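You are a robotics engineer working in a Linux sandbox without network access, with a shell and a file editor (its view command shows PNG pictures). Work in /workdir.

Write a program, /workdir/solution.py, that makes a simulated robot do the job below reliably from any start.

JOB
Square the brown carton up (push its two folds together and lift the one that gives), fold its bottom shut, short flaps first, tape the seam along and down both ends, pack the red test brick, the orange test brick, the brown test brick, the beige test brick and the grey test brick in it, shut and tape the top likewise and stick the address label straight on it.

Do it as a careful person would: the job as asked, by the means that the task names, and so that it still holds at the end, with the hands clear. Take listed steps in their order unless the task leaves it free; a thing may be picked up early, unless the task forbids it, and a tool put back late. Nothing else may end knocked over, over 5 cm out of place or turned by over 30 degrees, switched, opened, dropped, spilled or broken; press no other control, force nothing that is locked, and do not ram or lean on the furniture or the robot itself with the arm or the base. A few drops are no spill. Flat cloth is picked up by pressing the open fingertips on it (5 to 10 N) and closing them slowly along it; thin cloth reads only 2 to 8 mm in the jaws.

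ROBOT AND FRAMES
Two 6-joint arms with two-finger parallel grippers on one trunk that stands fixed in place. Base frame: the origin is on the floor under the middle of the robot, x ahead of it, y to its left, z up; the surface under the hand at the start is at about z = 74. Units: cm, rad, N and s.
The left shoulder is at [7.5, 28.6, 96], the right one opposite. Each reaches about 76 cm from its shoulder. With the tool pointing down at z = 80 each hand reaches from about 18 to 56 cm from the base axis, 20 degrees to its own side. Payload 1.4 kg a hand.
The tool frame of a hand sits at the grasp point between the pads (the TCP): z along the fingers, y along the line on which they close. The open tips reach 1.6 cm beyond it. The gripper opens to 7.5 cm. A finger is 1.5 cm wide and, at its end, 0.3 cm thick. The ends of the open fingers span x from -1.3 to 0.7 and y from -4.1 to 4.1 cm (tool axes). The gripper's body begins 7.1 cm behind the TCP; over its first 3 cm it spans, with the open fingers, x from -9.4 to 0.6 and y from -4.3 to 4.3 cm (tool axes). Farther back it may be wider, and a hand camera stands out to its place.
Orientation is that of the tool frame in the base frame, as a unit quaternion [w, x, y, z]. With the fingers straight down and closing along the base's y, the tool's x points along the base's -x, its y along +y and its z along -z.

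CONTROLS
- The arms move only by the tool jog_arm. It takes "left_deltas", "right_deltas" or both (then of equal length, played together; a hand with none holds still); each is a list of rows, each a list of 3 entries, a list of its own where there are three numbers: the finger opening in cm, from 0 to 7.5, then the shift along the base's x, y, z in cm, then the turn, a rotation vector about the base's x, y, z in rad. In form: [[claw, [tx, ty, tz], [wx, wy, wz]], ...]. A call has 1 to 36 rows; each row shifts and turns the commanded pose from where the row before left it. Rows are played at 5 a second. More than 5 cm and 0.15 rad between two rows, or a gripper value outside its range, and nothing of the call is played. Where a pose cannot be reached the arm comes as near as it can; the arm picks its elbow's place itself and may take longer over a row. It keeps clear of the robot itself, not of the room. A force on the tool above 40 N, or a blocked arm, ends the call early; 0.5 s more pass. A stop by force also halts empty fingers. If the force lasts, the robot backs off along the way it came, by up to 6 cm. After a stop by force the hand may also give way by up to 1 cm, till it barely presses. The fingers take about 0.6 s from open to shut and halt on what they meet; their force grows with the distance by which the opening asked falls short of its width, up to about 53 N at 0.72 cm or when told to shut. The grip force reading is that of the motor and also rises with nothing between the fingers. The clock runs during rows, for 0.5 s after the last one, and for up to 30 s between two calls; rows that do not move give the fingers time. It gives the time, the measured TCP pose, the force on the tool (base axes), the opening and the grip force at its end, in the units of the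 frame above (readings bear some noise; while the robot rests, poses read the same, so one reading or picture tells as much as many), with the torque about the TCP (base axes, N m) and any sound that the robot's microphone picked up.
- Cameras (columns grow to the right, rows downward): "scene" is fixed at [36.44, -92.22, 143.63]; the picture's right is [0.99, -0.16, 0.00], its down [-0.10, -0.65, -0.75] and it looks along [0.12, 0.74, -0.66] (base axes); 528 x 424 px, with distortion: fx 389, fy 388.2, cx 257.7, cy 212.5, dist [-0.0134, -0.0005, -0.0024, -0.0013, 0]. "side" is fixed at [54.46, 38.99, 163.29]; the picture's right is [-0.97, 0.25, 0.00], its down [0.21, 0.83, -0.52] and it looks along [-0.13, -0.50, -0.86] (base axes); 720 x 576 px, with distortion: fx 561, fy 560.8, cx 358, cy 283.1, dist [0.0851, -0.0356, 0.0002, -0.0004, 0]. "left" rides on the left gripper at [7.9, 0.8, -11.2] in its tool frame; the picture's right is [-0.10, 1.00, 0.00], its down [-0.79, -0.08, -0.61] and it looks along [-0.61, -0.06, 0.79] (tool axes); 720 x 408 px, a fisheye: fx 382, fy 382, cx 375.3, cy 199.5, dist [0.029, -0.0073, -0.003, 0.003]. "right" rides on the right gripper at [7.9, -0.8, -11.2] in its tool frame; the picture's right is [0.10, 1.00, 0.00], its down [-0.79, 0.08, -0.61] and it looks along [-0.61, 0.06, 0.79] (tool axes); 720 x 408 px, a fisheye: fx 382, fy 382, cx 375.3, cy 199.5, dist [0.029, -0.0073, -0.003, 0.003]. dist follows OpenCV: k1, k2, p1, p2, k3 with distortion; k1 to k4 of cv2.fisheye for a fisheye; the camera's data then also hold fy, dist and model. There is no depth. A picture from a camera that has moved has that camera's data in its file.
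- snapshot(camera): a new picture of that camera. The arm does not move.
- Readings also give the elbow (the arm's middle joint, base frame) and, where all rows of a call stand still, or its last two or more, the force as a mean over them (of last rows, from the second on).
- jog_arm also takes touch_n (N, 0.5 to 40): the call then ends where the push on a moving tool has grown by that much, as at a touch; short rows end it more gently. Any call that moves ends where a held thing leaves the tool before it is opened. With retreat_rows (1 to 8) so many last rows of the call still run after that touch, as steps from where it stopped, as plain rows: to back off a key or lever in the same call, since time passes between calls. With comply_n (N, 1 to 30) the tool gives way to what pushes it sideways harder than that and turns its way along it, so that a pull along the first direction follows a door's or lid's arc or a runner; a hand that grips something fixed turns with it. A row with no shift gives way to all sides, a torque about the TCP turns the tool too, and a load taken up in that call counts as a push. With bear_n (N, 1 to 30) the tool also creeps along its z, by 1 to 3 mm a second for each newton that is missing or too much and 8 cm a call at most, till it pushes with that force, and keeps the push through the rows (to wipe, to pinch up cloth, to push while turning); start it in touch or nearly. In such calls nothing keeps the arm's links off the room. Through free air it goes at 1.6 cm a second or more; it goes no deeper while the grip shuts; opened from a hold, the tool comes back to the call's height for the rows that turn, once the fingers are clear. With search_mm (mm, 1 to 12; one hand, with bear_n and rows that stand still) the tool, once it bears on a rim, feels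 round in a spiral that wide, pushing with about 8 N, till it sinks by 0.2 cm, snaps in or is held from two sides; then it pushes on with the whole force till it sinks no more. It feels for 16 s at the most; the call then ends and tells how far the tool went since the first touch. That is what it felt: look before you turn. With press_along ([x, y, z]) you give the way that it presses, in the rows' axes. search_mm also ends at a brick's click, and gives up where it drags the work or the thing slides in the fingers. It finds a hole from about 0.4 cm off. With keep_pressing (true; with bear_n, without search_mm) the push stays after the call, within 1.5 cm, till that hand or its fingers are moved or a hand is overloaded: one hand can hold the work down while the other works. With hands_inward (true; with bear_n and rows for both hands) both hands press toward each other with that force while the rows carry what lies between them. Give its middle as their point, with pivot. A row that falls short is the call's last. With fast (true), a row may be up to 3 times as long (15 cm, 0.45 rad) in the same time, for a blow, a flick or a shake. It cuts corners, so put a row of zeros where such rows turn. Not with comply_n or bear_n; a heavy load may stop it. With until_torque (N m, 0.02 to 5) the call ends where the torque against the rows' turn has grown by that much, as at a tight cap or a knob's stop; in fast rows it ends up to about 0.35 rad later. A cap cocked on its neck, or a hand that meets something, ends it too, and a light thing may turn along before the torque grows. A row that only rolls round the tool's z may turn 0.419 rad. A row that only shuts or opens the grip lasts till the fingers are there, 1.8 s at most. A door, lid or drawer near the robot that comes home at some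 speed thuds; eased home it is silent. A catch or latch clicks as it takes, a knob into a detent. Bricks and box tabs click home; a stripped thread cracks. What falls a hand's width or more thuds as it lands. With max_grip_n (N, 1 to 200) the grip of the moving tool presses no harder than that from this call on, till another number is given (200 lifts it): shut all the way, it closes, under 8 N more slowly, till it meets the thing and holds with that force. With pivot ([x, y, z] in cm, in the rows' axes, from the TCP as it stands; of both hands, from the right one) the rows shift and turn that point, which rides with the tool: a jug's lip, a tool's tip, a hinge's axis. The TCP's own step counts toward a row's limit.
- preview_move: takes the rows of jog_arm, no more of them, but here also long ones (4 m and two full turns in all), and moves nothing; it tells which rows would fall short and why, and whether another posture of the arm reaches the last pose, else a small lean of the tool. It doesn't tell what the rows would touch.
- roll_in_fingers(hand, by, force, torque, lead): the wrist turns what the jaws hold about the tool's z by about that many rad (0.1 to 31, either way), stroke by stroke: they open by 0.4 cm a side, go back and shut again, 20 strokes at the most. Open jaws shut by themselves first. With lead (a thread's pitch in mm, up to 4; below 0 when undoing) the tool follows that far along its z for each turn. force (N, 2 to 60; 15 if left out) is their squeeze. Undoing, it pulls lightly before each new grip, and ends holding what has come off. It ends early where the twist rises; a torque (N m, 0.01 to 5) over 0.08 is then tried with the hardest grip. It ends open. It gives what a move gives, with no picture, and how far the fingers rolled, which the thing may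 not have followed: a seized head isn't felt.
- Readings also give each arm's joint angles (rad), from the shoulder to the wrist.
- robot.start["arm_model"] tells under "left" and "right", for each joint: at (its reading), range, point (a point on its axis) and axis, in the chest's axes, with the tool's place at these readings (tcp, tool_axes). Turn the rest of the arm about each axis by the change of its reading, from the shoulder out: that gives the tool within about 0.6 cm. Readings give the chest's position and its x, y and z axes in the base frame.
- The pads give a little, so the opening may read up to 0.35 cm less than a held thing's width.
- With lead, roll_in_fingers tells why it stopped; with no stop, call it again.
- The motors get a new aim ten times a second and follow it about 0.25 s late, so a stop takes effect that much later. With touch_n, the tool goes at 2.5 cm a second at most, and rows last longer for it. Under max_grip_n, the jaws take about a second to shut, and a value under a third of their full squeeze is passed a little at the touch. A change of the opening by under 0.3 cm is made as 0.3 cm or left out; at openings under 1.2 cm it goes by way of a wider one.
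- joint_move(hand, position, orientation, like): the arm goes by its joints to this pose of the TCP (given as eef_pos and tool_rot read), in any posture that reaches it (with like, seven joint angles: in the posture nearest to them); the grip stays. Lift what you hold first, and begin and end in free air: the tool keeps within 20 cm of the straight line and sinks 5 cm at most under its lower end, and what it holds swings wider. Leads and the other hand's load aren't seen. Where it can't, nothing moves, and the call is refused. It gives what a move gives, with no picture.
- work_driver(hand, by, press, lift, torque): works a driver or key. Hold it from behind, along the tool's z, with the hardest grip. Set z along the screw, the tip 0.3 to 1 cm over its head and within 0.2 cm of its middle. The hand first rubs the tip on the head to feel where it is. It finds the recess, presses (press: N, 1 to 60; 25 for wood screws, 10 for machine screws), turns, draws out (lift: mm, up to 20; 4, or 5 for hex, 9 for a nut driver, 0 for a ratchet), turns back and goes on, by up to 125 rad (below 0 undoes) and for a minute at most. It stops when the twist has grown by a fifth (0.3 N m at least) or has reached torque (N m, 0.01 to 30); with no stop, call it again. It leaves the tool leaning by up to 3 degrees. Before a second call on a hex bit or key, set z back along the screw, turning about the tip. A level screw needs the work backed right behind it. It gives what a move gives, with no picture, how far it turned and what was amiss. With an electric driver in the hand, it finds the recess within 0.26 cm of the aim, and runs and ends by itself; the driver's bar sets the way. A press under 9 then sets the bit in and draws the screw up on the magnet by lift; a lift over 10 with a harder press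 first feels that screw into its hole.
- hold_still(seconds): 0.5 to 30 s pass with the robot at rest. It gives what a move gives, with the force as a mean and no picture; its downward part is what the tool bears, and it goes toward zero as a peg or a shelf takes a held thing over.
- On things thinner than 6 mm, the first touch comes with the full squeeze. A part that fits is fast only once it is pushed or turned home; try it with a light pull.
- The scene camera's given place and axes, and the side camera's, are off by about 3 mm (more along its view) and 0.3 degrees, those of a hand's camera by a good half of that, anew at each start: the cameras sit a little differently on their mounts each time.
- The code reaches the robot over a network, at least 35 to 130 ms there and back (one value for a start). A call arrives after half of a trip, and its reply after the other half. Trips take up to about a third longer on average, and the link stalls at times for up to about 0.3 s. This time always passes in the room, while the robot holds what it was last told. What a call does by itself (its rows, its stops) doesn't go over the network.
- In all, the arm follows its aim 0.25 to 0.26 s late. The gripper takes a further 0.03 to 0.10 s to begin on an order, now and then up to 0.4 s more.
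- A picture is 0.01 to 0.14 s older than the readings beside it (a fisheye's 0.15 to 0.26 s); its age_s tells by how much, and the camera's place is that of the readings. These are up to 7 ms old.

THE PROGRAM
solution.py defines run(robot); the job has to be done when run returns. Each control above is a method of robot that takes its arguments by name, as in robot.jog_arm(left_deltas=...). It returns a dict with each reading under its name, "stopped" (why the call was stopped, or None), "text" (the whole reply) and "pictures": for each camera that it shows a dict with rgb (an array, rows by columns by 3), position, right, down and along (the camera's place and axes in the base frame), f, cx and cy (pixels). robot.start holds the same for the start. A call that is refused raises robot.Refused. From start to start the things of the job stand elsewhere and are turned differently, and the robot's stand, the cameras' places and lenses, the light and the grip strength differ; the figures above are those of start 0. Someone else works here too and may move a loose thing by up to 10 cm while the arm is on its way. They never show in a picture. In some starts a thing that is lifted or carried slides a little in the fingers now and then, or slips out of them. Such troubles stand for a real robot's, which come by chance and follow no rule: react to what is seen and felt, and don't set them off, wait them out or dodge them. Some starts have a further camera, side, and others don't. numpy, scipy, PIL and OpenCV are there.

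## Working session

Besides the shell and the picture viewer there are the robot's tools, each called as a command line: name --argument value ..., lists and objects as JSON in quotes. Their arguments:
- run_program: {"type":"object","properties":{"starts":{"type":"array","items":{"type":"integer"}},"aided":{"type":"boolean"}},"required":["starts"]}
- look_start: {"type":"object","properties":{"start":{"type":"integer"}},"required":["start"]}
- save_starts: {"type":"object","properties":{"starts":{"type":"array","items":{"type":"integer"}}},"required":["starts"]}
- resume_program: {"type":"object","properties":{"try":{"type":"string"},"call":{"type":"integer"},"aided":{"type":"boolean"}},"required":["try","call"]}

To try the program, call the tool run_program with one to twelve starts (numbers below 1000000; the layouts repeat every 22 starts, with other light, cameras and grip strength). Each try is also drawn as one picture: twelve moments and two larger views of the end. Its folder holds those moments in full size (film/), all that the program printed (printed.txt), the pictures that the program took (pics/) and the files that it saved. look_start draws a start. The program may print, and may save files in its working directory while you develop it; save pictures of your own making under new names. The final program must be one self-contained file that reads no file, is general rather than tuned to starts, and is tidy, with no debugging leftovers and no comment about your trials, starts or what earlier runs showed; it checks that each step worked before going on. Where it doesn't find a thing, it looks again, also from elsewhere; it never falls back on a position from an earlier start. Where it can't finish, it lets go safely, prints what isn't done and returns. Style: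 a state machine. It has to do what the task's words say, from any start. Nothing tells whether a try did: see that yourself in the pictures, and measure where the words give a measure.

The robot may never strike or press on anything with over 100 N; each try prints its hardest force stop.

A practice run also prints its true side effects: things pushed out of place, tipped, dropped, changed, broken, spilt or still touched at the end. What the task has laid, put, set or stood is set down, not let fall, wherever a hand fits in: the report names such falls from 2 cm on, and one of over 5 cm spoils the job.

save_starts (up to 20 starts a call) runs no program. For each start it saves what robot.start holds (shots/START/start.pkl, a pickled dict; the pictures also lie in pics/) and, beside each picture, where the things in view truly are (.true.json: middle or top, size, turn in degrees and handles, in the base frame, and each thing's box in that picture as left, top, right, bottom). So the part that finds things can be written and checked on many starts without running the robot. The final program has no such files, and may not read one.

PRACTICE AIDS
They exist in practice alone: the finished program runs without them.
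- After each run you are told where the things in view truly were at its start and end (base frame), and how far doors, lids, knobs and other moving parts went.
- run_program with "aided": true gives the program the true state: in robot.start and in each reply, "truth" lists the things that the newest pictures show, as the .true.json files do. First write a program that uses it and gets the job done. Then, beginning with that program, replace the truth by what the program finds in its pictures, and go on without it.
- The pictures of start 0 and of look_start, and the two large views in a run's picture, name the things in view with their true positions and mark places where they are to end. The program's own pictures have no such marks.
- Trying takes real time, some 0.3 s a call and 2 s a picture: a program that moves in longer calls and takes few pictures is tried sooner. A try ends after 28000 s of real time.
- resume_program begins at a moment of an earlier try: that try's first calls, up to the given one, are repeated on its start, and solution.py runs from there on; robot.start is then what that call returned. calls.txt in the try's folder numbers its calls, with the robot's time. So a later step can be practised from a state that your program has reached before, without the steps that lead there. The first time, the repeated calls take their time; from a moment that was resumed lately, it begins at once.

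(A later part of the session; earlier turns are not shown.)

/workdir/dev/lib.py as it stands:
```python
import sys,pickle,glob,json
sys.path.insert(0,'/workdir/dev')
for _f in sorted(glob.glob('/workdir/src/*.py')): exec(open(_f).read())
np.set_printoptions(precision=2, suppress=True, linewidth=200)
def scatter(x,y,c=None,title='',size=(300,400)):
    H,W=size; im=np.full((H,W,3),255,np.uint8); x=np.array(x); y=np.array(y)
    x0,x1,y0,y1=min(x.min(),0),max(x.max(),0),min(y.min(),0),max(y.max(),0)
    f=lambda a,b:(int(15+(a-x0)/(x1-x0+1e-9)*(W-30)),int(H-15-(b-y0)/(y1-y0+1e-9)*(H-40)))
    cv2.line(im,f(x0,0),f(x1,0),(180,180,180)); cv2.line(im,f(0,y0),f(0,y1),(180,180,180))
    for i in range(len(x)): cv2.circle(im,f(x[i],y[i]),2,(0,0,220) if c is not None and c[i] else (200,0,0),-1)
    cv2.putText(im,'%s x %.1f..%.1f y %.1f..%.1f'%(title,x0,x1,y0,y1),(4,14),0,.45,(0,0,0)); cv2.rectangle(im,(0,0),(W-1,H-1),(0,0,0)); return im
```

```bash
cd /workdir && cat src/a_base.py src/b_rig.py
```

```text
import math
import re

import cv2
import numpy as np
from scipy.optimize import least_squares
from scipy.spatial.transform import Rotation

X, Y, Z = np.eye(3)
HANDS = ("left", "right")
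OPEN = 7.5
TABLE = 74.0
TIP = np.array([0, 0, 1.6])


def vec(*v):
    return np.array(v, float)


def unit(v):
    v = np.asarray(v, float)
    return v / np.linalg.norm(v)


def turn(axis, degrees):
    """Rotation matrix about an axis."""
    return Rotation.from_rotvec(unit(axis) * math.radians(degrees)).as_matrix()


def from_rotvec(v):
    return Rotation.from_rotvec(v).as_matrix()


def rotvec(R):
    return Rotation.from_matrix(R).as_rotvec()


def frame(z, x_hint):
    """Tool axes with the fingers along z and the camera's side towards x_hint."""
    z = unit(z)
    x = unit(np.asarray(x_hint, float) - z * np.dot(x_hint, z))
    return np.column_stack([x, np.cross(z, x), z])


def wrap(degrees, period=360.0):
    return (degrees + period / 2) % period - period / 2


class Pose:
    """A place and axes; a * b chains two poses, a(points) maps points."""

    def __init__(self, p=(0, 0, 0), R=None):
        self.p = np.array(p, float)
        self.R = np.eye(3) if R is None else np.array(R, float)

    def __mul__(self, other):
        return Pose(self.p + self.R @ other.p, self.R @ other.R)

    def __call__(self, points):
        return np.asarray(points, float) @ self.R.T + self.p

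    def inv(self):
        return Pose(-self.R.T @ self.p, self.R.T)

    def shifted(self, d):
        return Pose(self.p + np.asarray(d, float), self.R)

    def turned(self, R, about=None):
        about = self.p if about is None else np.asarray(about, float)
        return Pose(about + R @ (self.p - about), R @ self.R)

    def towards(self, other, t):
        return Pose(self.p + t * (other.p - self.p), from_rotvec(t * rotvec(other.R @ self.R.T)) @ self.R)

    def gap(self, other):
        """Distance in cm and angle in degrees to another pose."""
        return np.linalg.norm(other.p - self.p), math.degrees(np.linalg.norm(rotvec(other.R @ self.R.T)))


class Arm:
    """The six joints of one arm in closed form; the left arm mirrors the right."""

    LIMITS = np.array([[-148, 173], [-88, 118], [14, 175], [-88, 88], [2, 178], [-118, 118]], float)
    RESERVE = np.array([[3, -3], [3, -3], [12, -3], [3, -3], [3, -3], [3, -3]], float)
    SPRINGS = np.radians([8000, 8000, 8000, 1000, 1000, 1000])  # N cm per degree
    UPPER, FORE, FORE_TILT, WRIST, HAND, OFFSET = 26.4, 25.22, 13.76, 7.4, 16.63, 4.4

    def __init__(self, hand):
        self.sign = 1 if hand == "right" else -1
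        self.base = vec(6, -30 * self.sign, 96)

    def solve(self, pose):
        """Joint angles in degrees for a pose, and the reach left over in cm."""
        x, _, z = pose.R.T
        wrist = pose.p - self.OFFSET * x - self.HAND * z - self.base
        out = unit(vec(wrist[0], wrist[1], 0))
        pitch = math.atan2(-z[2], z @ out)
        yaw = math.asin(np.clip(z @ np.cross(Z, out), -1, 1))
        under = -math.sin(pitch) * out - math.cos(pitch) * Z
        roll = math.atan2(np.cross(under, x) @ z, under @ x)
        r, h = wrist @ out - 2 - self.WRIST * math.cos(pitch), wrist[2] + self.WRIST * math.sin(pitch)
        span = math.hypot(r, h)
        bend = math.acos(np.clip((span ** 2 - self.UPPER ** 2 - self.FORE ** 2) / (2 * self.UPPER * self.FORE), -1, 1))
        lean = math.atan2(r, h) - math.atan2(self.FORE * math.sin(bend), self.UPPER + self.FORE * math.cos(bend))
        swing, lean, bend, pitch, yaw, roll = np.degrees([math.atan2(out[1], out[0]), lean, bend, pitch, yaw, roll])
        elbow = bend + self.FORE_TILT
        q = vec(self.sign * swing, lean, elbow, wrap(pitch - lean - elbow + 90), 90 - self.sign * yaw, self.sign * roll)
        return q, self.UPPER + self.FORE - span

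    def chain(self, q):
        """The tool's pose at these joint angles, with each joint's axis and a point on it."""
        s = self.sign
        R, at = turn(Z, s * q[0]), self.base
        axes, points = [s * Z], [at]
        links = [(2 * X, Y, q[1]), (self.UPPER * Z, Y, q[2] - 90),
                 (self.FORE * (turn(Y, -self.FORE_TILT) @ X), Y, q[3]),
                 (self.WRIST * X, -s * Z, q[4] - 90), (0 * X, s * X, q[5])]
        for link, axis, angle in links:
            at = at + R @ link
            axes.append(R @ axis)
            points.append(at)
            R = R @ turn(axis, angle)
        tool = Pose(at, R) * Pose((self.HAND, 0, -self.OFFSET), frame(X, -Z))
        return tool, np.array(axes), np.array(points)

    def lean(self, pose, force, at=None):
        """The command under which the soft arm rests at a pose while it exerts a force at a point."""
        q, _ = self.solve(pose)
        tool, axes, points = self.chain(q)
        at = pose(TIP) if at is None else at
        bent = self.chain(q + np.cross(axes, at - points) @ force / self.SPRINGS)[0]
        return bent * tool.inv() * pose

    def nearest(self, pose):
        """The pose itself if it is within reach, else one that keeps its fingertips and gives up some of its turn."""
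        low, high = (self.LIMITS + self.RESERVE).T
        q, spare = self.solve(pose)
        if spare > 0 and (low <= q).all() and (q <= high).all():
            return pose

        def miss(angles):
            tool = self.chain(angles)[0]
            return np.r_[tool(TIP) - pose(TIP), 4 * rotvec(tool.R @ pose.R.T)]

        return self.chain(least_squares(miss, np.clip(q, low + 0.1, high - 0.1), bounds=(low, high), max_nfev=25).x)[0]

    def margin(self, *poses):
        """Degrees to the nearest joint limit over these poses; a cm of spare reach counts as ten."""
        worst = np.inf
        for pose in poses:
            q, spare = self.solve(pose)
            worst = min(worst, (q - self.LIMITS[:, 0]).min(), (self.LIMITS[:, 1] - q).min(), 10 * spare)
        return worst


ARMS = {hand: Arm(hand) for hand in HANDS}


class Rig:
    """Both arms: keeps track of the poses aimed at and plays paths as rows, with the joints' friction made up for."""

    FRICTION = vec(0.27, 0.9, 0.35, 0.57, 0.47, 0.42)  # degrees by which each joint trails its command
    SAG = vec(0, 0.15, -0.8, 0, 0, 0)

    def __init__(self, robot):
        self.robot = robot
        self.last = robot.start
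        self.aim = {h: self.pose(h) for h in HANDS}
        self.sent = dict(self.aim)
        self.drag = {h: np.zeros(6) for h in HANDS}
        self.claw = {h: OPEN for h in HANDS}

    def pose(self, hand):
        w, x, y, z = self.last[hand + "_tool_rot"]
        return Pose(self.last[hand + "_eef_pos"], Rotation.from_quat([x, y, z, w]).as_matrix())

    def joints(self, hand):
        return np.degrees(np.delete(self.last[hand + "_joint angles"], 2))

    def force(self, hand):
        return np.array(self.last.get(hand + "_mean force", self.last[hand + "_wrist_force"]))

    def width(self, hand):
        return self.last[hand + "_grip_width"]

    def commands(self, hand, poses):
        """What to command for these poses: each joint leads by its friction, in the way that it goes."""
        arm, out = ARMS[hand], []
        low, high = (arm.LIMITS + arm.RESERVE / 2).T
        before = arm.solve(self.aim[hand])[0]
        for pose in poses:
            q = arm.solve(pose)[0]
            self.drag[hand] = np.clip(self.drag[hand] + np.clip(3 * (q - before), -0.7, 0.7), -1, 1)
            out.append(arm.chain(np.clip(q + self.drag[hand] * self.FRICTION + self.SAG, low, high))[0])
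            before = q
        return out

    def play(self, paths, **options):
        """Plays, for each hand named, a list of (pose, opening), one a row. Tells whether all rows ran."""
        paths = {h: [(ARMS[h].nearest(pose), claw) for pose, claw in path] for h, path in paths.items()}
        count = max(len(path) for path in paths.values())
        paths = {h: list(path) + [path[-1]] * (count - len(path)) for h, path in paths.items()}
        calls = -(-count // 36)
        size = -(-count // calls)
        for first in range(0, count, size):
            parts = {h: path[first:first + size] for h, path in paths.items()}
            sent = {h: self.commands(h, [pose for pose, _ in part]) for h, part in parts.items()}
            rows = {h + "_deltas": [[float(claw), (b.p - a.p).tolist(), rotvec(b.R @ a.R.T).tolist()]
                                    for a, b, (_, claw) in zip([self.sent[h]] + sent[h], sent[h], part)]
                    for h, part in parts.items()}
            self.last = self.robot.jog_arm(**rows, **options)
            short = re.search(r"out of reach.*?row (\d+)", self.last["text"])
            row = int(short[1]) - 1 if short else -1
            for hand, part in parts.items():
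                self.aim[hand], self.sent[hand], self.claw[hand] = part[row][0], sent[hand][row], part[row][1]
                if self.last["stopped"]:
                    self.aim[hand] = self.sent[hand] = self.pose(hand)
            if self.last["stopped"] or short:
                return False
        return True

    def move(self, speed=3.0, spin=6.0, rest=1, claws=None, options=None, **goals):
        """Takes the hands named through their poses in straight lines, in step with each other."""
        goals = {h: [g] if isinstance(g, Pose) else list(g) for h, g in goals.items()}
        claws = {**self.claw, **(claws or {})}
        paths = {h: [] for h in goals}
        here = dict(self.aim)
        for k in range(max(len(g) for g in goals.values())):
            there = {h: g[min(k, len(g) - 1)] for h, g in goals.items()}
            gaps = [here[h].gap(there[h]) for h in goals]
            n = max(1, *(math.ceil(max(d / speed, a / spin) - 1e-6) for d, a in gaps))
            for h in goals:
                paths[h] += [(here[h].towards(there[h], (i + 1) / n), claws[h]) for i in range(n)]
            here = there
        return self.play({h: path + [path[-1]] * rest for h, path in paths.items()}, **(options or {}))

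    def grip(self, hand, claw, rows=3, **options):
        return self.play({hand: [(self.aim[hand], claw)] * rows}, **options)

    def settle(self, tries=2, within=0.2, **goals):
        """Corrects the command till the tools are read at their goals."""
        for _ in range(tries):
            gaps = {h: self.pose(h).gap(g) for h, g in goals.items()}
            fixes = {h: Pose(self.aim[h].p + g.p - self.pose(h).p, g.R @ self.pose(h).R.T @ self.aim[h].R)
                     for h, g in goals.items() if gaps[h][0] > within or gaps[h][1] > 1.5}
            if not fixes:
                break
            self.move(**fixes)

    def swing(self, hand, pose, like=None):
        """Goes to a pose by the joints."""
        x, y, z, w = Rotation.from_matrix(pose.R).as_quat()
        extra = {} if like is None else {"like": np.insert(np.radians(like), 2, 0.0).tolist()}
        self.last = self.robot.joint_move(hand=hand, position=pose.p.tolist(), orientation=[w, x, y, z], **extra)
        self.aim[hand] = self.sent[hand] = pose
```

```bash
cd /workdir && cat dev/common.py dev/x dev/o; cat exps/e36.py
```

```text
def tip(R, p):
    return Pose(np.array(p, float) - 1.6 * R[:, 2], R)


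def gun_grip(g, nose_side, at=-20.3, dz=-0.4):
    g = math.radians(g)
    return Pose((at, 3.2, dz), frame((math.sin(g), 0, -math.cos(g)), (1 if nose_side else -1, 0, 0)))


def gun_upright(p, u, h):
    h = math.radians(h); x = -(math.cos(h) * u + math.sin(h) * Z); s = np.cross(Z, u)
    return Pose(p, np.column_stack([x, np.cross(s, x), s]))


def gun_lying(handle, yaw):
    R = turn(Z, yaw)
    return Pose(vec(handle[0], handle[1], 76.9) + R @ vec(23.3, -3.2, 0), R)


def show(spy, name):
    for t in T(spy, name): print('   ', {k: v for k, v in t.items() if k not in ('box',)})


def true_gun(spy, guess):
    """Full true pose of the gun from centre, handle and tilt (guess picks the branch)."""
    t = T(spy, 'red tape gun')[0]
    c, hd = np.array(t['centre']), np.array(t['handles'][0])
    def res(w):
        R = from_rotvec(w) @ guess.R
        return np.r_[R @ vec(9.34, 1.70, 0) - (c - hd), (R[2, 2] - math.cos(math.radians(t['tilt']))) * 9, 0.5 * w]
    R = from_rotvec(least_squares(res, np.zeros(3)).x) @ guess.R
    return Pose(c + R @ vec(13.96, -4.9, 0), R)


def pinch(c,u,ang,s,bend,sign=-1,beta=0):
    v=np.cross(u,Z); Rc=turn(u,ang); hinge=c+Rc@(-5.05*v+8.7*Z)+s*u
    Rf=turn(u,ang-bend)
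    z=Rf@(math.cos(math.radians(beta))*v+math.sin(math.radians(beta))*u); n=Rf@Z*sign
    return Pose(hinge-Rf@v*6.8,np.column_stack([np.cross(n,z),n,z]))


def aim(az,el,xh): e=math.radians(el); return frame(math.cos(e)*(turn(Z,az)@X)-math.sin(e)*Z,xh)


def on(out,half,dz,th,r,off):
    t=math.radians(th); n=math.cos(t)*out+math.sin(t)*Z
    return half*out+dz*Z+r*(math.cos(t)*Z-math.sin(t)*out)+off*n, n


def true_box(spy,cams=('side','scene'),top=92.7):
    seen=report(spy,'box',cams); t=seen['brown carton inside']
    return Pose((*t['top'][:2],top),turn(Z,wrap(t['yaw']+90,180)))
def long_flaps(spy,rig,box):
    R=ARMS['right']; L=ARMS['left']
    def at(h,Rt,p,f=(0,0,0)): return ARMS[h].lean(box*tip(Rt,p),box.R@vec(*f))
    def near(x,z,el,f=(0,0,0)): return at('right',aim(22,el,-Z),(x,2.5,z),f)
    def far(th,roll,w,r=5.6,f=(0,0,0),back=0):
        p,n=on(X,8.7,0,th,r,.17); Q=turn(-Y,roll)
        return at('left',Q@aim(-90,20,-Z),p+(8+back)*Y-Q@X*max(w,.35)/2,f)
    ready=far(0,0,0,back=7)
    rig.move(right=[near(-12,14,45),near(-12,7,45)],left=[ready.shifted(3*Z),ready],claws={'right':0,'left':7.5}); rig.settle(right=near(-12,7,45),left=ready)
    rig.move(left=rig.aim['left'].shifted(-7*box.R[:,1]),speed=1.5); report(spy,'ready',['side'])
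    rig.move(left=far(0,0,0,f=(0,0,-2)),claws={'left':0},rest=3); report(spy,'pinched')
    rig.move(right=[near(-9,7,45,(2,0,0)),near(-5,6.5,45,(6,0,-2))],left=[far(0,0,0,f=(-1,0,-2)),far(0,0,0,f=(-4,0,-2))],speed=1,rest=2); report(spy,'near 1')
    rig.move(right=near(-3,4,50,(4,0,-5)),left=far(0,0,0,f=(-3,0,-2)),speed=1,rest=2); report(spy,'near 2')
    rig.move(right=near(-2.8,.3,55,(0,0,-7)),left=far(0,0,0,f=(0,0,-2)),speed=1,rest=2); report(spy,'near 3',['side'])
    rig.move(left=[far(t,t+6,0,f=(0,0,-2)) for t in (20,40,56)],speed=1,spin=5,rest=2); report(spy,'far 56',['side'])
    rig.play({'left':[(far(52,roll,w,f=(-1,0,-2)),w) for roll,w in zip(np.linspace(56,0,12),np.linspace(1.5,7.5,12))]}); report(spy,'opened',['side'])
    rig.move(left=[far(70,0,7.5,5.3,(-1,0,-6)),far(90,0,7.5,4.9,(0,0,-13))],speed=1,rest=2); report(spy,'pressed')
    rig.move(right=[near(-5,6,50),near(-10,12,50).shifted(-8*Y)]); report(spy,'held',['side'])


def fetch_gun(spy,rig,handle=(39.5,-56.9),yaw=10):
    G=gun_lying(handle,yaw); A=gun_grip(20,False); B=gun_grip(15,True,at=-19.3)
    rig.move(right=[(G*A).shifted([0,0,14]),(G*A).shifted([0,0,6])],claws={'right':5.5}); rig.settle(right=(G*A).shifted([0,0,6]))
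    rig.move(right=rig.aim['right'].shifted([0,0,-6]),speed=1.5); rig.settle(right=G*A)
    rig.grip('right',0)
    rig.move(right=rig.aim['right'].shifted([0,0,4]),speed=1,rest=2)
    S=gun_lying((37,-66),50)
    rig.move(right=(S*A).shifted([0,0,4]),speed=2,spin=5)
    rig.move(right=(S*A).shifted([0,0,0.3]),speed=1,rest=2); rig.settle(right=S*A)
    rig.grip('right',5.5)
    rig.move(right=rig.aim['right'].shifted([0,0,9]))
    report(spy,'staged',['right'])
    t=T(spy,'red tape gun')[0]; S=gun_lying(t['handles'][0],t['yaw'] if abs(wrap(t['yaw']-60))<90 else t['yaw']+180)
    up=(S*B).shifted([0,0,9])
    mid=Pose(up.p,turn(Z,-90)@(S*gun_grip(0,False)).R)
    rig.move(right=[mid,up],spin=8); rig.settle(right=up)
    rig.move(right=rig.aim['right'].shifted([0,0,-9]),speed=1.5); rig.settle(right=S*B)
    rig.grip('right',0)
    rig.move(right=rig.aim['right'].shifted([0,0,6]),speed=1,rest=2)


def long_flaps2(spy,rig,box):
    def at(h,Rt,p,f=(0,0,0)): return ARMS[h].lean(box*tip(Rt,p),box.R@vec(*f))
    def near(x,z,el,f=(0,0,0)): return at('right',aim(22,el,-Z),(x,2.5,z),f)
    def far(th,roll,w,r=7,f=(0,0,0),back=0,el=20):
        p,n=on(X,8.7,0,th,r,.17); Q=turn(-Y,roll)
        return at('left',Q@aim(-90,el,-Z),p+(8+back)*Y-Q@X*max(w,.35)/2,f)
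    def log(tag,cams=()):
        P=box.inv()*rig.pose('left'); A=box.inv()*rig.aim['left']; w=rig.width('left')
        print(tag,'fingers',P((0,w/2,1.6)).round(1),P((0,-w/2,1.6)).round(1),'aim',A(TIP).round(1),'F',rig.force('left').round(),'right',(box.inv()*rig.pose('right'))(TIP).round(1)); report(spy,tag,cams)
    ready=far(0,0,0,back=7)
    rig.move(right=[near(-12,14,45),near(-12,7.3,45)],left=[ready.shifted(3*Z),ready],claws={'right':0,'left':7.5}); log('ready')
    rig.move(left=far(0,0,0),speed=1.5); log('in',['side'])
    rig.move(left=far(0,0,0,f=(0,0,-1)),claws={'left':0},rest=3); log('pinched')
    rig.move(right=[near(-9,7.3,45,(2,0,0)),near(-5.5,6.5,45,(6,0,-2))],left=[far(0,0,0,f=(-2,0,-1)),far(0,0,0,f=(-6,0,-1))],speed=1,rest=2); log('near 1')
    rig.move(right=near(-3,4,50,(4,0,-5)),left=far(0,0,0,f=(-4,0,-1)),speed=1,rest=2); log('near 2')
    rig.move(right=near(-3,.3,55,(0,0,-8)),left=far(0,0,0,f=(0,0,-1)),speed=1,rest=2); log('near 3')
    rig.move(left=[far(t,t+6,0,f=(0,0,-1)) for t in (20,40,60,72)],speed=1,spin=5,rest=15); log('far 72',['side'])
    rig.move(left=[far(t,t,0,f=(0,0,-1)) for t in (58,45)],speed=1,spin=5); log('far 45')
    rig.play({'left':[(far(45,roll,w,7.5,f=(-1,0,-1)),w) for roll,w in zip(np.linspace(45,0,10),np.linspace(1.5,6,10))]}); log('opened',['side'])
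    for th,el,f,w in ((60,26,4,5),(75,32,5.5,4),(90,38,7,4),(90,38,11,4)):
        n=on(X,8.7,0,th,7,0)[1]
        rig.move(left=far(th,0,w,7,-f*n,el=el).shifted(.6*Z),claws={'left':w},speed=1,rest=2); log('pressed %d'%th)
    rig.move(right=[near(-5,6,50),near(-10,12,50).shifted(-8*Y)]); log('held',['side','left'])


def gun_tools(spy,rig,box):
    B=Pose(*spy.extra['B']); u=box.R[:,1]; R=ARMS['right']
    def P(s,z,h,f=(0,0,0),v=0):
        G=gun_upright(box((v,s,z)),u,h); return R.lean(R.lean(G*B,box.R@vec(*f),G.p),5*Z,G((-12,5,0)))
    def log(tag,cams=()):
        seen=report(spy,tag,cams); G=rig.pose('right')*B.inv(); g=box.inv()*G
        t=box.inv()*true_gun(spy,G) if T(spy,'red tape gun') else g
        print('   roller true',t.p.round(1),t.R[:,2],'h %.0f'%math.degrees(math.atan2(-t.R[2,0],-t.R[1,0])),'read',g.p.round(1),'F',rig.force('right').round()); return box*t
    return P,log
#!/bin/bash
# usage: dev/x [try call] < experiment source
cd /workdir; mkdir -p exps; n=$(ls exps | wc -l); cat > exps/e$n.py
if [ -n "$1" ]; then R="($((10#$1)), $2)"; else R=None; fi
(cat src/a_base.py src/b_rig.py $(ls src/c_*.py 2>/dev/null) dev/harness.py $(ls dev/common.py 2>/dev/null) exps/e$n.py; echo; echo "RESUME = $R") > solution.py; python3 -m py_compile solution.py && echo built e$n
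#!/bin/bash
# print the latest log, trimmed
cd /workdir; cat $(dev/l)/log.txt | sed -E 's/stops so far: [0-9]+, the hardest at [0-9]+ N( .. )?//' | grep -v '^#[0-9]* t[0-9]* \(jog\|hol\) .* $' | cut -c1-${1:-220}
def experiment(spy, rig):
    spy.verbose=False
    box=Pose((42.2,-24.2,92.7),turn(Z,-2)); P,log=gun_tools(spy,rig,box)
    rig.move(right=P(10,1.3,45,(0,0,-3),v=-1),speed=.5,rest=2); log('light')
    rig.move(right=[P(12.3,1.2,42,(0,0,-1),v=-1),P(13.2,0,42,v=-1)],speed=.4,rest=2); log('edge',['left'])
    rig.move(right=P(11,-6,42,v=-1),speed=.4,rest=2); log('down',['left'])
    rig.move(right=P(16,-6,42,v=-1),speed=.7,rest=2); log('off',['left'])
    rig.move(right=P(17,3,42,v=-1),speed=.7,rest=2); log('up',['left'])
```

```bash
cd /workdir && cat dev/harness.py; cat dev/cam.py dev/coll.py dev/crop.py dev/layouts.py; for n in 12 15 17 20 21; do echo "--- e$n"; cat exps/e$n.py; done
```

```text
# ---------------------------------------------------------------- dev harness
import pickle as _pk, os as _os, glob as _glob, time as _time, sys as _sys
np.set_printoptions(precision=2, suppress=True, linewidth=200)
_LOG = open('log.txt', 'w', buffering=1)
_print = print
def print(*a, **k): _print(*a, **k, file=_LOG)
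_STD = ('time:', 'left_', 'right_', 'chest ', 'right joints', 'left joints', 'taken')


class Spy:
    def __init__(self, robot):
        self._r = robot; self.start = robot.start; self.Refused = robot.Refused; self.n = 0; self.truth = robot.start.get('truth'); self.verbose = True; self.hist = []; self.rig = None; self.extra = {}

    def __getattr__(self, name):
        f = getattr(self._r, name)

        def call(**kw):
            self.flush()
            r = f(**kw)
            self.n += 1
            if r.get('truth') is not None: self.truth = r['truth']
            self.pending = self.n
            if name not in ('snapshot', 'preview_move'):
                notes = [l for l in r['text'].split('\n') if l.strip() and not l.startswith(_STD)]
                if self.verbose or notes or r['stopped']:
                    hs = [h for h in HANDS if h + '_deltas' in kw or kw.get('hand') == h] or HANDS
                    print('#%d t%.0f %s' % (self.n, r['time'], name[:3]), ' | '.join('%s p%s F%s w%.2f' % (h[0], np.round(r[h + '_eef_pos'], 1), np.round(r.get(h + '_mean force', r[h + '_wrist_force']), 0), r[h + '_grip_width']) for h in hs), ' // '.join(notes).replace('the force on the tool changed by as much as was asked','TOUCH').replace("; the commanded pose now lies on the row's line, as far along as the tool got",' (aim on line)')[:400])
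            elif name == 'preview_move':
                print('#%d preview' % self.n, r['text'][:500])
            return r
        return call

    pending = None

    def flush(self):
        if self.pending and self.rig is not None:
            n = self.pending; self.pending = None
            self.saved[n] = _pk.dumps(dict(aim={h: (self.rig.aim[h].p, self.rig.aim[h].R) for h in HANDS}, sent={h: (self.rig.sent[h].p, self.rig.sent[h].R) for h in HANDS}, drag=self.rig.drag, claw=self.rig.claw, extra=self.extra, last={k: v for k, v in self.rig.last.items() if k not in ('pictures', 'truth', 'arm_model')}))

    def dump(self):
        self.flush()
        _pk.dump((self.model, self.saved), open('ckpt.pkl', 'wb'))


def boot(robot):
    spy = Spy(robot); spy.saved = {}
    if RESUME:
        spy.model, saved = _pk.load(open(_glob.glob('/workdir/runs/%03d_*/ckpt.pkl' % RESUME[0])[0], 'rb'))
        spy.n = RESUME[1]; spy.saved = {k: v for k, v in saved.items() if k <= spy.n}
        st = _pk.loads(saved[spy.n]); spy.extra = st['extra']
        rig = Rig(spy); rig.aim = {h: Pose(*st['aim'][h]) for h in HANDS}; rig.claw = st['claw']; rig.sent = {h: Pose(*st.get('sent', st['aim'])[h]) for h in HANDS}; rig.drag = st.get('drag', rig.drag)
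        if 'left_eef_pos' not in rig.last: rig.last = st['last']
    else:
        spy.model = {k: robot.start[k] for k in ('arm_model', 'chest position')}
        rig = Rig(spy)
    spy.rig = rig
    return spy, rig


def T(spy, name):
    th = spy.truth['things'] if isinstance(spy.truth, dict) else spy.truth
    return [t for t in th if t['name'] == name]


def report(spy, tag='', cams=()):
    seen = {}
    for c in cams:
        spy.snapshot(camera=c)
        for t in (spy.truth['things'] if isinstance(spy.truth, dict) else spy.truth or []): seen[t['name']] = t
    if not cams:
        for t in (spy.truth['things'] if isinstance(spy.truth, dict) else spy.truth or []): seen[t['name']] = t
    out = []
    for n, t in sorted(seen.items()):
        if 'now' in t: out.append('%s %.0f' % (''.join(w[0] if w != 'back' else 'k' for w in n.split()[2:]), t['now']))
    for n in ('brown carton', 'red tape gun'):
        if n in seen: t = seen[n]; out.append('%s %s yaw %s tilt %s' % (n[-6:], t['centre'], t.get('yaw'), t.get('tilt')))
    print('   TRUE', tag, '; '.join(out))
    return seen


def run(robot):
    spy, rig = boot(robot)
    try:
        experiment(spy, rig)
    finally:
        spy.dump()
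import numpy as np, cv2, json, pickle
class Cam:
    def __init__(s,d):
        s.p=np.array(d['position'],float); s.R=np.array([d['right'],d['down'],d['along']],float)
        s.K=np.array([[d['f'],0,d['cx']],[0,d.get('fy',d['f']),d['cy']],[0,0,1.]]); s.D=np.array(d.get('dist',[0,0,0,0,0]),float)
        s.fish=d.get('model')=='fisheye'; s.rgb=d.get('rgb')
    def proj(s,P):
        P=np.asarray(P,float); sh=P.shape[:-1]; c=(P.reshape(-1,3)-s.p)@s.R.T
        if s.fish:
            r=np.hypot(c[:,0],c[:,1])+1e-12; t=np.arctan2(r,c[:,2]); k=s.D
            td=t*(1+k[0]*t**2+k[1]*t**4+k[2]*t**6+k[3]*t**8); x=c[:,0]/r*td; y=c[:,1]/r*td
        else:
            z=np.maximum(c[:,2],1e-3); a=c[:,0]/z; b=c[:,1]/z; r2=a*a+b*b; k=s.D
            g=1+k[0]*r2+k[1]*r2**2+k[4]*r2**3
            x=a*g+2*k[2]*a*b+k[3]*(r2+2*a*a); y=b*g+k[2]*(r2+2*b*b)+2*k[3]*a*b
        return np.stack([s.K[0,0]*x+s.K[0,2],s.K[1,1]*y+s.K[1,2]],-1).reshape(*sh,2)
    def ray(s,uv):
        uv=np.asarray(uv,float); sh=uv.shape[:-1]; u=uv.reshape(-1,1,2)
        if s.fish:
            x=(u[:,0,0]-s.K[0,2])/s.K[0,0]; y=(u[:,0,1]-s.K[1,2])/s.K[1,1]; td=np.hypot(x,y)+1e-12; t=td.copy(); k=s.D
            for _ in range(8): t=td/(1+k[0]*t**2+k[1]*t**4+k[2]*t**6+k[3]*t**8)
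            d=np.stack([x/td*np.sin(t),y/td*np.sin(t),np.cos(t)],-1)
        else:
            n=cv2.undistortPoints(u,s.K,s.D).reshape(-1,2); d=np.c_[n,np.ones(len(n))]; d/=np.linalg.norm(d,axis=1)[:,None]
        return (d@s.R).reshape(*sh,3)
    def onz(s,uv,z):
        d=s.ray(uv); return s.p+d*((z-s.p[2])/d[...,2])[...,None]
    def ortho(s,z,x0,x1,y0,y1,res=0.1,img=None):
        # rows: x descending ; cols: y descending  (view from above, robot at the bottom)
        xs=np.arange(x1,x0,-res); ys=np.arange(y1,y0,-res)
        X,Y=np.meshgrid(xs,ys,indexing='ij'); uv=s.proj(np.stack([X,Y,np.full_like(X,z)],-1)).astype(np.float32)
        return cv2.remap(s.rgb if img is None else img,uv[...,0],uv[...,1],cv2.INTER_LINEAR)
def load(path):
    d=json.load(open(path[:-4]+'.json')); d['rgb']=cv2.imread(path)[...,::-1].copy(); return Cam(d)
def tri(cams,uvs):
    A=np.zeros((3,3)); b=np.zeros(3)
    for c,u in zip(cams,uvs):
        d=c.ray(np.array(u,float)); M=np.eye(3)-np.outer(d,d); A+=M; b+=M@c.p
    return np.linalg.solve(A,b)
"""sphere model of the arms (exec after lib.py)"""
def hand_spheres(hand,w):
    S=[]; s=ARMS[hand].sign
    for side in (1,-1):
        for t in np.linspace(0,1,9):
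            z=1.45-8.4*t; th=.3+2.45*t; r=th/2
            for x in np.linspace(.7-r,-1.3-8.1*t+r,2+int(4*t)): S.append((x,side*(w/2+r),z,r,0))
    for x in np.linspace(-7.9,-.9,4):
        for y in (-2.8,0,2.8): S.append((x,y,-8.6,1.6,1))
    for z in (-11.5,-14): S.append((-4.4,0,z,3.1,1))
    for x in np.linspace(0,7,6): S.append((x,-.1*s*x,-11.8,.7,2))
    S.append((8.6,-.8*s,-12.1,2.0,2))
    return np.array(S)
def arm_spheres(hand,pose,w=0):
    S=hand_spheres(hand,w); S[:,:3]=pose(S[:,:3])
    q,_=ARMS[hand].solve(pose); _,ax,pt=ARMS[hand].chain(q)
    up=ax[4]*-ARMS[hand].sign
    E=[(*pt[4],3.6,3),(*(pt[4]+4*up),3.4,3),(*(pt[4]+7.5*up),3.0,3),(*pt[3],4,3),(*((pt[3]+pt[4])/2+4*up),3.4,3)]
    fore=unit(turn(ax[2],13.76)@(pt[3]-pt[2])); 
    E+=[(*(pt[3]-t*fore),3.2,4) for t in np.linspace(4,24,6)]+[(*(pt[1]+(pt[2]-pt[1])*t),3.8,4) for t in np.linspace(.2,1,6)]
    return np.vstack([S,E])
PART=['finger','body','camera','wrist','arm','gun']
def gap_ss(A,B):
    d=np.linalg.norm(A[:,None,:3]-B[None,:,:3],axis=2)-A[:,3,None]-B[None,:,3]; i,j=np.unravel_index(d.argmin(),d.shape)
    return round(float(d[i,j]),1),PART[int(A[i,4])],PART[int(B[j,4])]
def gap_box(A,pose,half,skip=()):
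    A=A[~np.isin(A[:,4],skip)]; q=np.abs(pose.inv()(A[:,:3]))-half
    d=np.linalg.norm(np.maximum(q,0),axis=1)+np.minimum(q.max(1),0)-A[:,3]; return round(float(d.min()),1),PART[int(A[d.argmin(),4])]
def carton(box,near=0,far=0,left=0,right=0,height=18.7):
    P={}
    for n,out,half,dz,L,th in (('near',-X,8.7,0,12,near),('far',X,8.7,0,12,far),('left',Y,12.2,-.4,7.9,left),('right',-Y,12.2,-.4,7.9,right)):
        t=math.radians(th); d=math.cos(t)*Z-math.sin(t)*out; a=np.cross(Z,out)
        P[n]=(box*Pose(half*out+dz*Z+4.3*d,np.column_stack([d,a,np.cross(d,a)])),vec(4.3,L,.18))
        P[n+' wall']=(box*Pose(half*out-height/2*Z,np.column_stack([Z,a,np.cross(Z,a)])),vec(height/2,L+.4,.18))
    P['table']=(Pose((70,0,64)),vec(46,100,10))
    return P
def gap_parts(A,P,skip=()): return min(((*gap_box(A,p,h,skip),n) for n,(p,h) in P.items()))
def gun_spheres(G):
    S=[(0,0,z,1.2,5) for z in (-1.5,0,1.5)]+[(x,3.2,0,1.5,5) for x in np.linspace(-28,-17,6)]
    S+=[(-10.5+3*math.cos(a),6.1+3*math.sin(a),0,2.5,5) for a in np.linspace(0,6.28,9)]+[(-1.4,2.4,z,.5,5) for z in (-2,0,2)]+[(x,.5-.1*x,-2.7,.8,5) for x in np.linspace(-16,-1,8)]
    S=np.array(S); S[:,:3]=G(S[:,:3]); return S
#!/usr/bin/env python3
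# usage: crop.py x,y,z halfsize_cm cols tile_px files...   (crops each picture about a 3D point)
import sys; sys.path.insert(0,'/workdir/dev')
from cam import *
import os
P=np.array([float(v) for v in sys.argv[1].split(',')]); half=float(sys.argv[2]); cols=int(sys.argv[3]); W=int(sys.argv[4]); tiles=[]
for f in sys.argv[5:]:
    c=load(f); u=c.proj(P); r=half*c.K[0,0]/np.linalg.norm(P-c.p); s=W/(2*r)*(-1 if c.fish else 1)
    M=np.array([[s,0,W/2-s*u[0]],[0,s,W*.4-s*u[1]]])
    t=cv2.warpAffine(c.rgb[...,::-1].copy(),M,(W,int(W*.8)),flags=cv2.INTER_CUBIC)
    cv2.putText(t,os.path.basename(f)[:-4],(3,12),0,.45,(0,255,255)); tiles.append(t)
while len(tiles)%cols: tiles.append(np.zeros_like(tiles[0]))
cv2.imwrite('/workdir/tmp/s.png',np.vstack([np.hstack(tiles[i:i+cols]) for i in range(0,len(tiles),cols)]))
exec(open('/workdir/dev/lib.py').read())
from cam import *
def things(s):
    out={}; br={}
    for f in glob.glob(f'/workdir/shots/{s}/pics/*.true.json'):
        for t in json.load(open(f))['things']:
            if t['name']=='test brick': br[tuple(t['centre'])]=t
            else: out[t['name']]=t
    out['bricks']=list(br.values()); return out
def rect(c,yaw,l,w):
    R=turn(Z,yaw)[:2,:2]; return np.array(c[:2])+np.array([[l,w],[l,-w],[-l,-w],[-l,w]])/2@R.T
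def flat(s):
    """centre of the flat carton's footprint, u"""
    t=things(s)
    if 'brown carton' in t: c=t['brown carton']; u=-(turn(Z,c['yaw'])@X); return vec(*c['centre'][:2],74)-8.5*u,u
    k=vec(*t['brown carton back wall']['centre']); l=vec(*t['brown carton left wall']['centre']); u=unit((l-k)*[1,1,0]); return vec(*k[:2],74)+8.5*u,u
--- e12
def experiment(spy, rig):
    t=T(spy,'brown carton')[0]; u=-(turn(Z,t['yaw'])@X); v=np.cross(u,Z); c=vec(*t['centre'][:2],74.35)
    A=c+12*u; C=c-12*u
    L,Rr=ARMS['left'],ARMS['right']
    RR=frame(0.25*u+0.3*v-Z,-v); RR=frame(RR[:,2],np.cross(unit(u+0.25*Z),RR[:,2]))
    print(RR)
    def left(p,f,tilt=.45): return L.lean(tip(frame(-tilt*u+0.2*v-Z,-v),p),f)
    def hook(p,f):
        P=tip(RR,p+3.75*RR[:,1]); return Rr.lean(P,f,p)
    def B(th,s=0): return C-s*u+17*(-math.cos(math.radians(th))*u+math.sin(math.radians(th))*Z)-1.2*Z
    a=A-.35*Z; b=B(0)+.85*Z; O=np.zeros(3)
    rig.move(left=[left(a+2*u+16*Z,O),left(a+1.5*u+2*Z,O)],right=[hook(b-2*u+16*Z,O),hook(b-2*u+2*Z,O)],claws={'left':0,'right':7.5})
    rig.move(left=left(a+1.5*u,-6*Z),right=hook(b-2*u,-6*Z),speed=.7,rest=2)
    report(spy,'down',['side','right'])
    rig.move(left=left(a,-5*Z-6*u),right=hook(b,-3*Z+6*u),speed=.7,rest=2)
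    rig.move(left=left(a,-6*Z-14*u),right=hook(b,-1*Z+14*u),speed=.7,rest=2); report(spy,'14N')
    rig.move(left=left(a,-7*Z-24*u),right=hook(b+1.5*Z,2*Z+24*u),speed=.7,rest=2); report(spy,'24N')
    for th,f in ((12,24),(20,18),(30,10),(45,7),(60,6),(70,6)):
        rig.move(left=left(a,-6*Z-f*u),right=hook(B(th),f*u+2*Z*(th<40)),speed=1,rest=2); report(spy,'th %d'%th)
    report(spy,'open',['side'])
    rig.move(left=[left(a-s*u,-3*Z-7*u,.45+s*.05) for s in (5,10,15)],right=[hook(B(70,s),4*u) for s in (5,10,15)],speed=1,rest=2); report(spy,'shifted',['side'])
    for th,dn in ((80,6),(95,10)):
        rig.move(left=left(a-15*u,-3*Z-5*u,1.2),right=hook(B(th,15),4*u-dn*Z),speed=1,rest=2); report(spy,'th %d'%th)
    rig.move(left=[left(a-12*u+1*Z,O,1.2),left(a-2*u+14*Z,O,1.2),left(a+10*u+22*Z,O,.6)]); report(spy,'left away',['side'])
    for th,dn in ((110,8),(125,7),(140,6),(150,6),(156,6)):
        rig.move(right=hook(B(th,15),2*u-dn*Z),speed=1,rest=2); report(spy,'th %d'%th)
    report(spy,'over',['side'])
    for th in (140,120,105,90,80):
        rig.move(right=hook(B(th,15),O),speed=1,rest=2); report(spy,'back %d'%th)
    rig.move(right=hook(B(80,15)-2*u+5*Z,O)); report(spy,'free',['side'])
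    rig.move(right=rig.aim['right'],rest=30); report(spy,'6s later')
--- e15
def experiment(spy, rig):
    spy.verbose=False
    for k in range(4):
        rig.last=spy.hold_still(seconds=10); report(spy,'wait t=%.0f'%rig.last['time'])
    seen=report(spy,'start',['side']); t=seen['brown carton']; u=-(turn(Z,t['yaw'])@X); v=np.cross(u,Z); c=vec(*t['centre'][:2],82.85)
    th=math.radians(seen['brown carton right wall']['now']); c=c-17*math.cos(th)*u+(17*math.sin(th)-17)*Z
    P=pinch(c,u,0,2,-15); ins=P.shifted(-1.6*Z)
    pre=ins.shifted(-5*v)
    rig.move(right=[Pose(pre.p+10*Z,rig.aim['right'].towards(pre,.6).R),pre],claws={'right':7.5}); rig.settle(right=pre)
    rig.move(right=rig.aim['right'].shifted(5*v),speed=1.5)
    rig.move(right=rig.aim['right'].shifted(1*Z),speed=.7,claws={'right':0},rest=3); report(spy,'pinched')
    W=vec(44,-26,87.65); uw=Y; E=W-8.85*X-13.65*Z
    spy.verbose=True
    for k,ang,bend,dz in ((.3,20,-10,2),(.7,40,-8,2.5),(1,55,-7,2),(1,57,-5,-1),(1,68,2,-1),(1,80,10,-1),(1,90,16,-1)):
        uu=unit(u+(uw-u)*k); vv=np.cross(uu,Z); E0=vec(*c[:2],74)+13.65*v
        cc=E0+(E-E0)*k+turn(uu,ang)@(-13.65*vv+8.85*Z)+dz*Z
        P=pinch(cc,uu,ang,2,bend); print(ARMS['right'].margin(P))
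        rig.move(right=P,speed=1.5,rest=2); report(spy,'ang %d'%ang,['side'] if ang in (57,90) else [])
    rig.move(right=rig.aim['right'].shifted(1*X+1*Z),claws={'right':7.5},speed=.7,rest=3); report(spy,'open')
    rig.move(right=[rig.aim['right'].shifted(5*Z-2*X).turned(turn(Y,-15)),Pose((30,-46,110),frame(X-Z,-Z))]); seen=report(spy,'away',['side','scene'])
    for k in range(3):
        rig.last=spy.hold_still(seconds=10); report(spy,'wait t=%.0f'%rig.last['time'])
--- e17
def experiment(spy, rig):
    spy.verbose=False
    c=vec(41.2,-24.7,92.3); u=turn(Z,89)@X; v=np.cross(u,Z)
    def pose(s,th,r=6.3,off=0.):
        t=math.radians(th); d=-s*math.sin(t)*u+math.cos(t)*Z; n=s*math.cos(t)*u+math.sin(t)*Z
        p=c+s*12.2*u+r*d+(0.5+off)*n
        el=np.interp(th,[0,90,140],[30,42,45] if s>0 else [40,52,68]); e=math.radians(el)
        z=math.cos(e)*unit(-s*u+(0.25 if s>0 else np.interp(th,[0,90],[.8,.3]))*v)-math.sin(e)*Z
        return tip(frame(z,s*u-Z-(0 if s>0 else np.interp(th,[0,90],[.6,0]))*v),p)
    def both(th,**k): return dict(left=pose(1,th,**k),right=pose(-1,th,**k))
    for th in (0,45,90,120,140): b=both(th); print(th,[round(ARMS[h].margin(b[h])) for h in HANDS])
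    b=both(0,off=3); rig.move(**{h:[p.shifted(7*Z),p] for h,p in b.items()},claws={'left':0,'right':0},spin=6); rig.settle(**b); report(spy,'ready',['side'])
    def sweep(*ths):
        rig.move(left=[pose(1,min(t,100)) for t in ths],right=[pose(-1,t) for t in ths],speed=1,rest=2)
        print('  F',rig.force('left').round(),rig.force('right').round(),'err',rig.pose('left').p-rig.aim['left'].p,rig.pose('right').p-rig.aim['right'].p)
    sweep(0,15,30); report(spy,'30')
    sweep(45,60); report(spy,'60',['side'])
    sweep(75,90,100); report(spy,'100',['side'])
    sweep(70,50,30,20); report(spy,'released')
    sweep(40,60,80,100,125); report(spy,'125',['side'])
    sweep(100,80,60,40); report(spy,'released')
    sweep(60,80,100,120,150); report(spy,'150',['side'])
    sweep(120,100,80,60,45); report(spy,'released',['side'])
--- e20
def experiment(spy, rig):
    spy.verbose=False
    c=vec(41.7,-25.1,92.3); u=turn(Z,87)@X; v=np.cross(u,Z); R=ARMS['right']
    RL=frame(unit(-u+.3*v)*.88-.47*Z,u-Z)
    hold=ARMS['left'].lean(tip(RL,c+7.5*u-2.5*v),-4*Z)
    def pose(th,r=6.3,f=0):
        s=-1; t=math.radians(th); d=-s*math.sin(t)*u+math.cos(t)*Z; n=s*math.cos(t)*u+math.sin(t)*Z
        e=math.radians(np.interp(th,[0,90,140],[40,55,75]))
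        return R.lean(tip(frame(math.cos(e)*unit(u+.3*v)-math.sin(e)*Z,s*u-Z),c+s*12.2*u+r*d+.5*n),-f*n)
    rig.move(left=[tip(RL,c+9*u-2.5*v+7*Z),hold],speed=1.5)
    for top,wait in ((150,1),(150,20),(150,60)):
        rig.move(right=[pose(60),pose(90,f=3),pose(120,f=4),pose(top,f=4)],speed=1,rest=2); report(spy,'over',['side'] if wait==1 else []); print('  F',rig.force('right').round())
        for k in range(max(1,wait//20)): rig.last=spy.hold_still(seconds=min(wait,20))
        rig.move(right=[pose(t) for t in (120,90,50)],speed=1.5,rest=2); report(spy,'after %d s'%wait)
    for k in range(2): rig.last=spy.hold_still(seconds=15); report(spy,'waiting')
--- e21
def experiment(spy, rig):
    spy.verbose=False
    box=Pose((41.7,-25.1,92.7),turn(Z,-3)); R=ARMS['right']; L=ARMS['left']
    def at(h,Rt,p,f=(0,0,0)): return ARMS[h].lean(box*tip(Rt,p),box.R@vec(*f))
    def aim(az,el,xh): e=math.radians(el); return frame(math.cos(e)*(turn(Z,az)@X)-math.sin(e)*Z,xh)
    def on(out,half,dz,th,r,off):
        t=math.radians(th); n=math.cos(t)*out+math.sin(t)*Z
        return half*out+dz*Z+r*(math.cos(t)*Z-math.sin(t)*out)+off*n, n
    RP=aim(70,72,-Y)
    def poke(s,th,f=0):
        p,n=on(s*Y,12.2,-.4,th,6.3,.5); return at('right',RP,p,-f*n)
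    RL=aim(-75,28,-Z)
    rig.move(left=at('left',RL,(0,16,9)),right=[rig.aim['right'].shifted(3*Z)],speed=1.5)
    rig.move(right=[poke(1,30).shifted(-2*Y+Z),poke(1,40)]); report(spy,'ready',['side'])
    print([round(R.margin(poke(1,t))) for t in (40,90,150)])
    rig.move(right=[poke(1,60),poke(1,90,3),poke(1,120,4),poke(1,148,4)],speed=1,rest=2); report(spy,'over',['side'])
    rig.last=spy.hold_still(seconds=8)
    rig.move(right=[poke(1,120),poke(1,90),poke(1,60),poke(1,60).shifted(8*Z)],speed=1.5); seen=report(spy,'released')
    def near(th,off=.5,f=0):
        p,n=on(-X,8.7,0,th,6.3,off); return at('right',aim(25,np.interp(th,[0,90],[45,55]),-Z),p+2*Y,-f*n)
    def far(th,off=.5,f=0):
        p,n=on(X,8.7,0,th,6.3,off); return at('left',aim(np.interp(th,[0,90],[-100,-85]),25,-X-.3*Z),p+6*Y,-f*n)
    print([(round(R.margin(near(t))),round(L.margin(far(t)))) for t in (0,45,90)])
    rig.move(right=[near(0,3).shifted(7*Z),near(0,3)],left=[far(0,3).shifted(7*Z),far(0,3)]); rig.settle(right=near(0,3),left=far(0,3)); report(spy,'ready',['side'])
    for ths,f in (((0,15,30),3),((45,60),4),((75,90),5)):
        rig.move(right=[near(t,f=f) for t in ths],left=[far(t,f=f) for t in ths],speed=1,rest=2); report(spy,str(ths),['side'])
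    rig.last=spy.hold_still(seconds=6)
    rig.move(right=[near(60),near(30),near(30).shifted(5*Z-6*Y-4*X)],left=[far(60),far(30),far(30).shifted(4*Z+3*Y)],speed=1.5); report(spy,'released',['side'])
    RH=aim(-90,28,-Z)
    print(L.margin(at('left',RH,(0,9,0))))
    rig.move(left=at('left',RH,(0,9,8)),claws={'left':7.5},right=Pose((36,-50,100),frame(.3*X-Z,-X))); rig.settle(left=at('left',RH,(0,9,8)))
    rig.move(left=[at('left',RH,(0,9,4),(0,0,-5)),at('left',RH,(0,9,.3),(0,0,-12))],speed=1,rest=2); report(spy,'held',['side','left','scene'])
```

```bash
cd /workdir && for n in 33 34 35; do echo "--- e$n"; cat exps/e$n.py; done; dev/x 38 161 < exps/e36.py
```

```text
--- e33
def experiment(spy, rig):
    spy.verbose=False
    box=Pose((41.9,-24.2,92.7),turn(Z,-2)); R=ARMS['right']; L=ARMS['left']
    rig.move(right=Pose((33,-48,103),rig.aim['right'].R)); fetch_gun(spy,rig)
    B=gun_grip(15,True,at=-19.3); u=box.R[:,1]
    def P(s,z,h,f=(0,0,0)):
        G=gun_upright(box((0,s,z)),u,h); return R.lean(R.lean(G*B,box.R@vec(*f),G.p),5*Z,G((-12,5,0)))
    def log(tag,cams=()):
        report(spy,tag,cams); G=rig.pose('right')*B.inv(); t=box.inv()*true_gun(spy,G); g=box.inv()*G; print('   roller true',t.p.round(1),t.R[:,2],'read',g.p.round(1),g.R[:,2]); return box*t
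    rig.move(right=rig.aim['right'].shifted(14*Z))
    rig.move(right=P(-20,3,75),spin=5); t=log('upright',['scene'])
    B=t.inv()*rig.pose('right'); spy.extra['B']=(B.p,B.R); print(B.p,B.R)
    rig.move(right=P(-10,4,65)); log('above',['scene'])
    rig.move(right=P(-10,1.4,65,(0,0,-10)),speed=1,rest=4); log('pressed',['scene','left'])
    rig.move(right=P(-2,1.4,65,(0,3,-10)),speed=.6,rest=3); log('rolled',['scene','left'])
    rig.move(right=P(-1,5,65),speed=.6,rest=3); log('lifted',['scene','left','side'])
--- e34
def experiment(spy, rig):
    spy.verbose=False
    box=Pose((42.2,-24.2,92.7),turn(Z,-2)); P,log=gun_tools(spy,rig,box)
    rig.move(right=P(-2,1.0,65,(0,0,-10)),speed=1,rest=3); log('pressed',['scene'])
    rig.move(left=[box*tip(aim(-90,38,-Z),(0,9,3)),box*tip(aim(-90,30,-Z),(0,18,6)),Pose((40,25,100),aim(-30,45,-Z))]); log('left gone')
    for s,h in ((4,55),(10,45)):
        rig.move(right=P(s,1.0,h,(0,2,-10)),speed=.8,rest=2); log('rolled',['scene'])
    rig.move(right=P(12,1.0,40,(0,2,-6)),speed=.5,rest=2); log('edge',['left'])
    rig.move(right=P(14,.5,35,(0,1,-2)),speed=.5,rest=2); log('over',['left'])
    rig.move(right=P(14,-3,35,(0,0,-2)),speed=.5,rest=2); log('down',['left'])
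    rig.move(right=P(13.5,-6,35,(0,-1,-2)),speed=.5,rest=2); log('down',['left','side'])
    for h in (55,70):
        rig.move(right=P(14,-6,h,(0,0,-2)),speed=.5,spin=3,rest=2); log('tilt',['left'])
    rig.move(right=P(22,-4,60),speed=.7,rest=2); log('away',['left','side'])
--- e35
def experiment(spy, rig):
    spy.verbose=False
    box=Pose((41.7,-24.8,92.7),turn(Z,-2)); P,log=gun_tools(spy,rig,box)
    rig.move(right=[P(20,8,65),P(-20,8,90)])
    rig.move(left=Pose((40,-2,101),aim(-80,25,-Z))); log('look',['left','scene'])
    rig.move(left=[box*tip(aim(-90,38,-Z),(0,8,5)),ARMS['left'].lean(box*tip(aim(-90,38,-Z),(0,8,.6)),-10*Z)],claws={'left':6},speed=2)
    rig.move(right=P(-17,-6,105)); log('near',['scene'])
    rig.move(right=P(-13.6,-6,105,(0,5,0)),speed=.6,rest=3); log('touch',['scene'])
    rig.move(right=P(-13.6,0,105,(0,5,1)),speed=.5,rest=3); log('up',['scene'])
    rig.move(right=P(-16,6,105),speed=.7,rest=3); log('off',['scene'])
built e37
```

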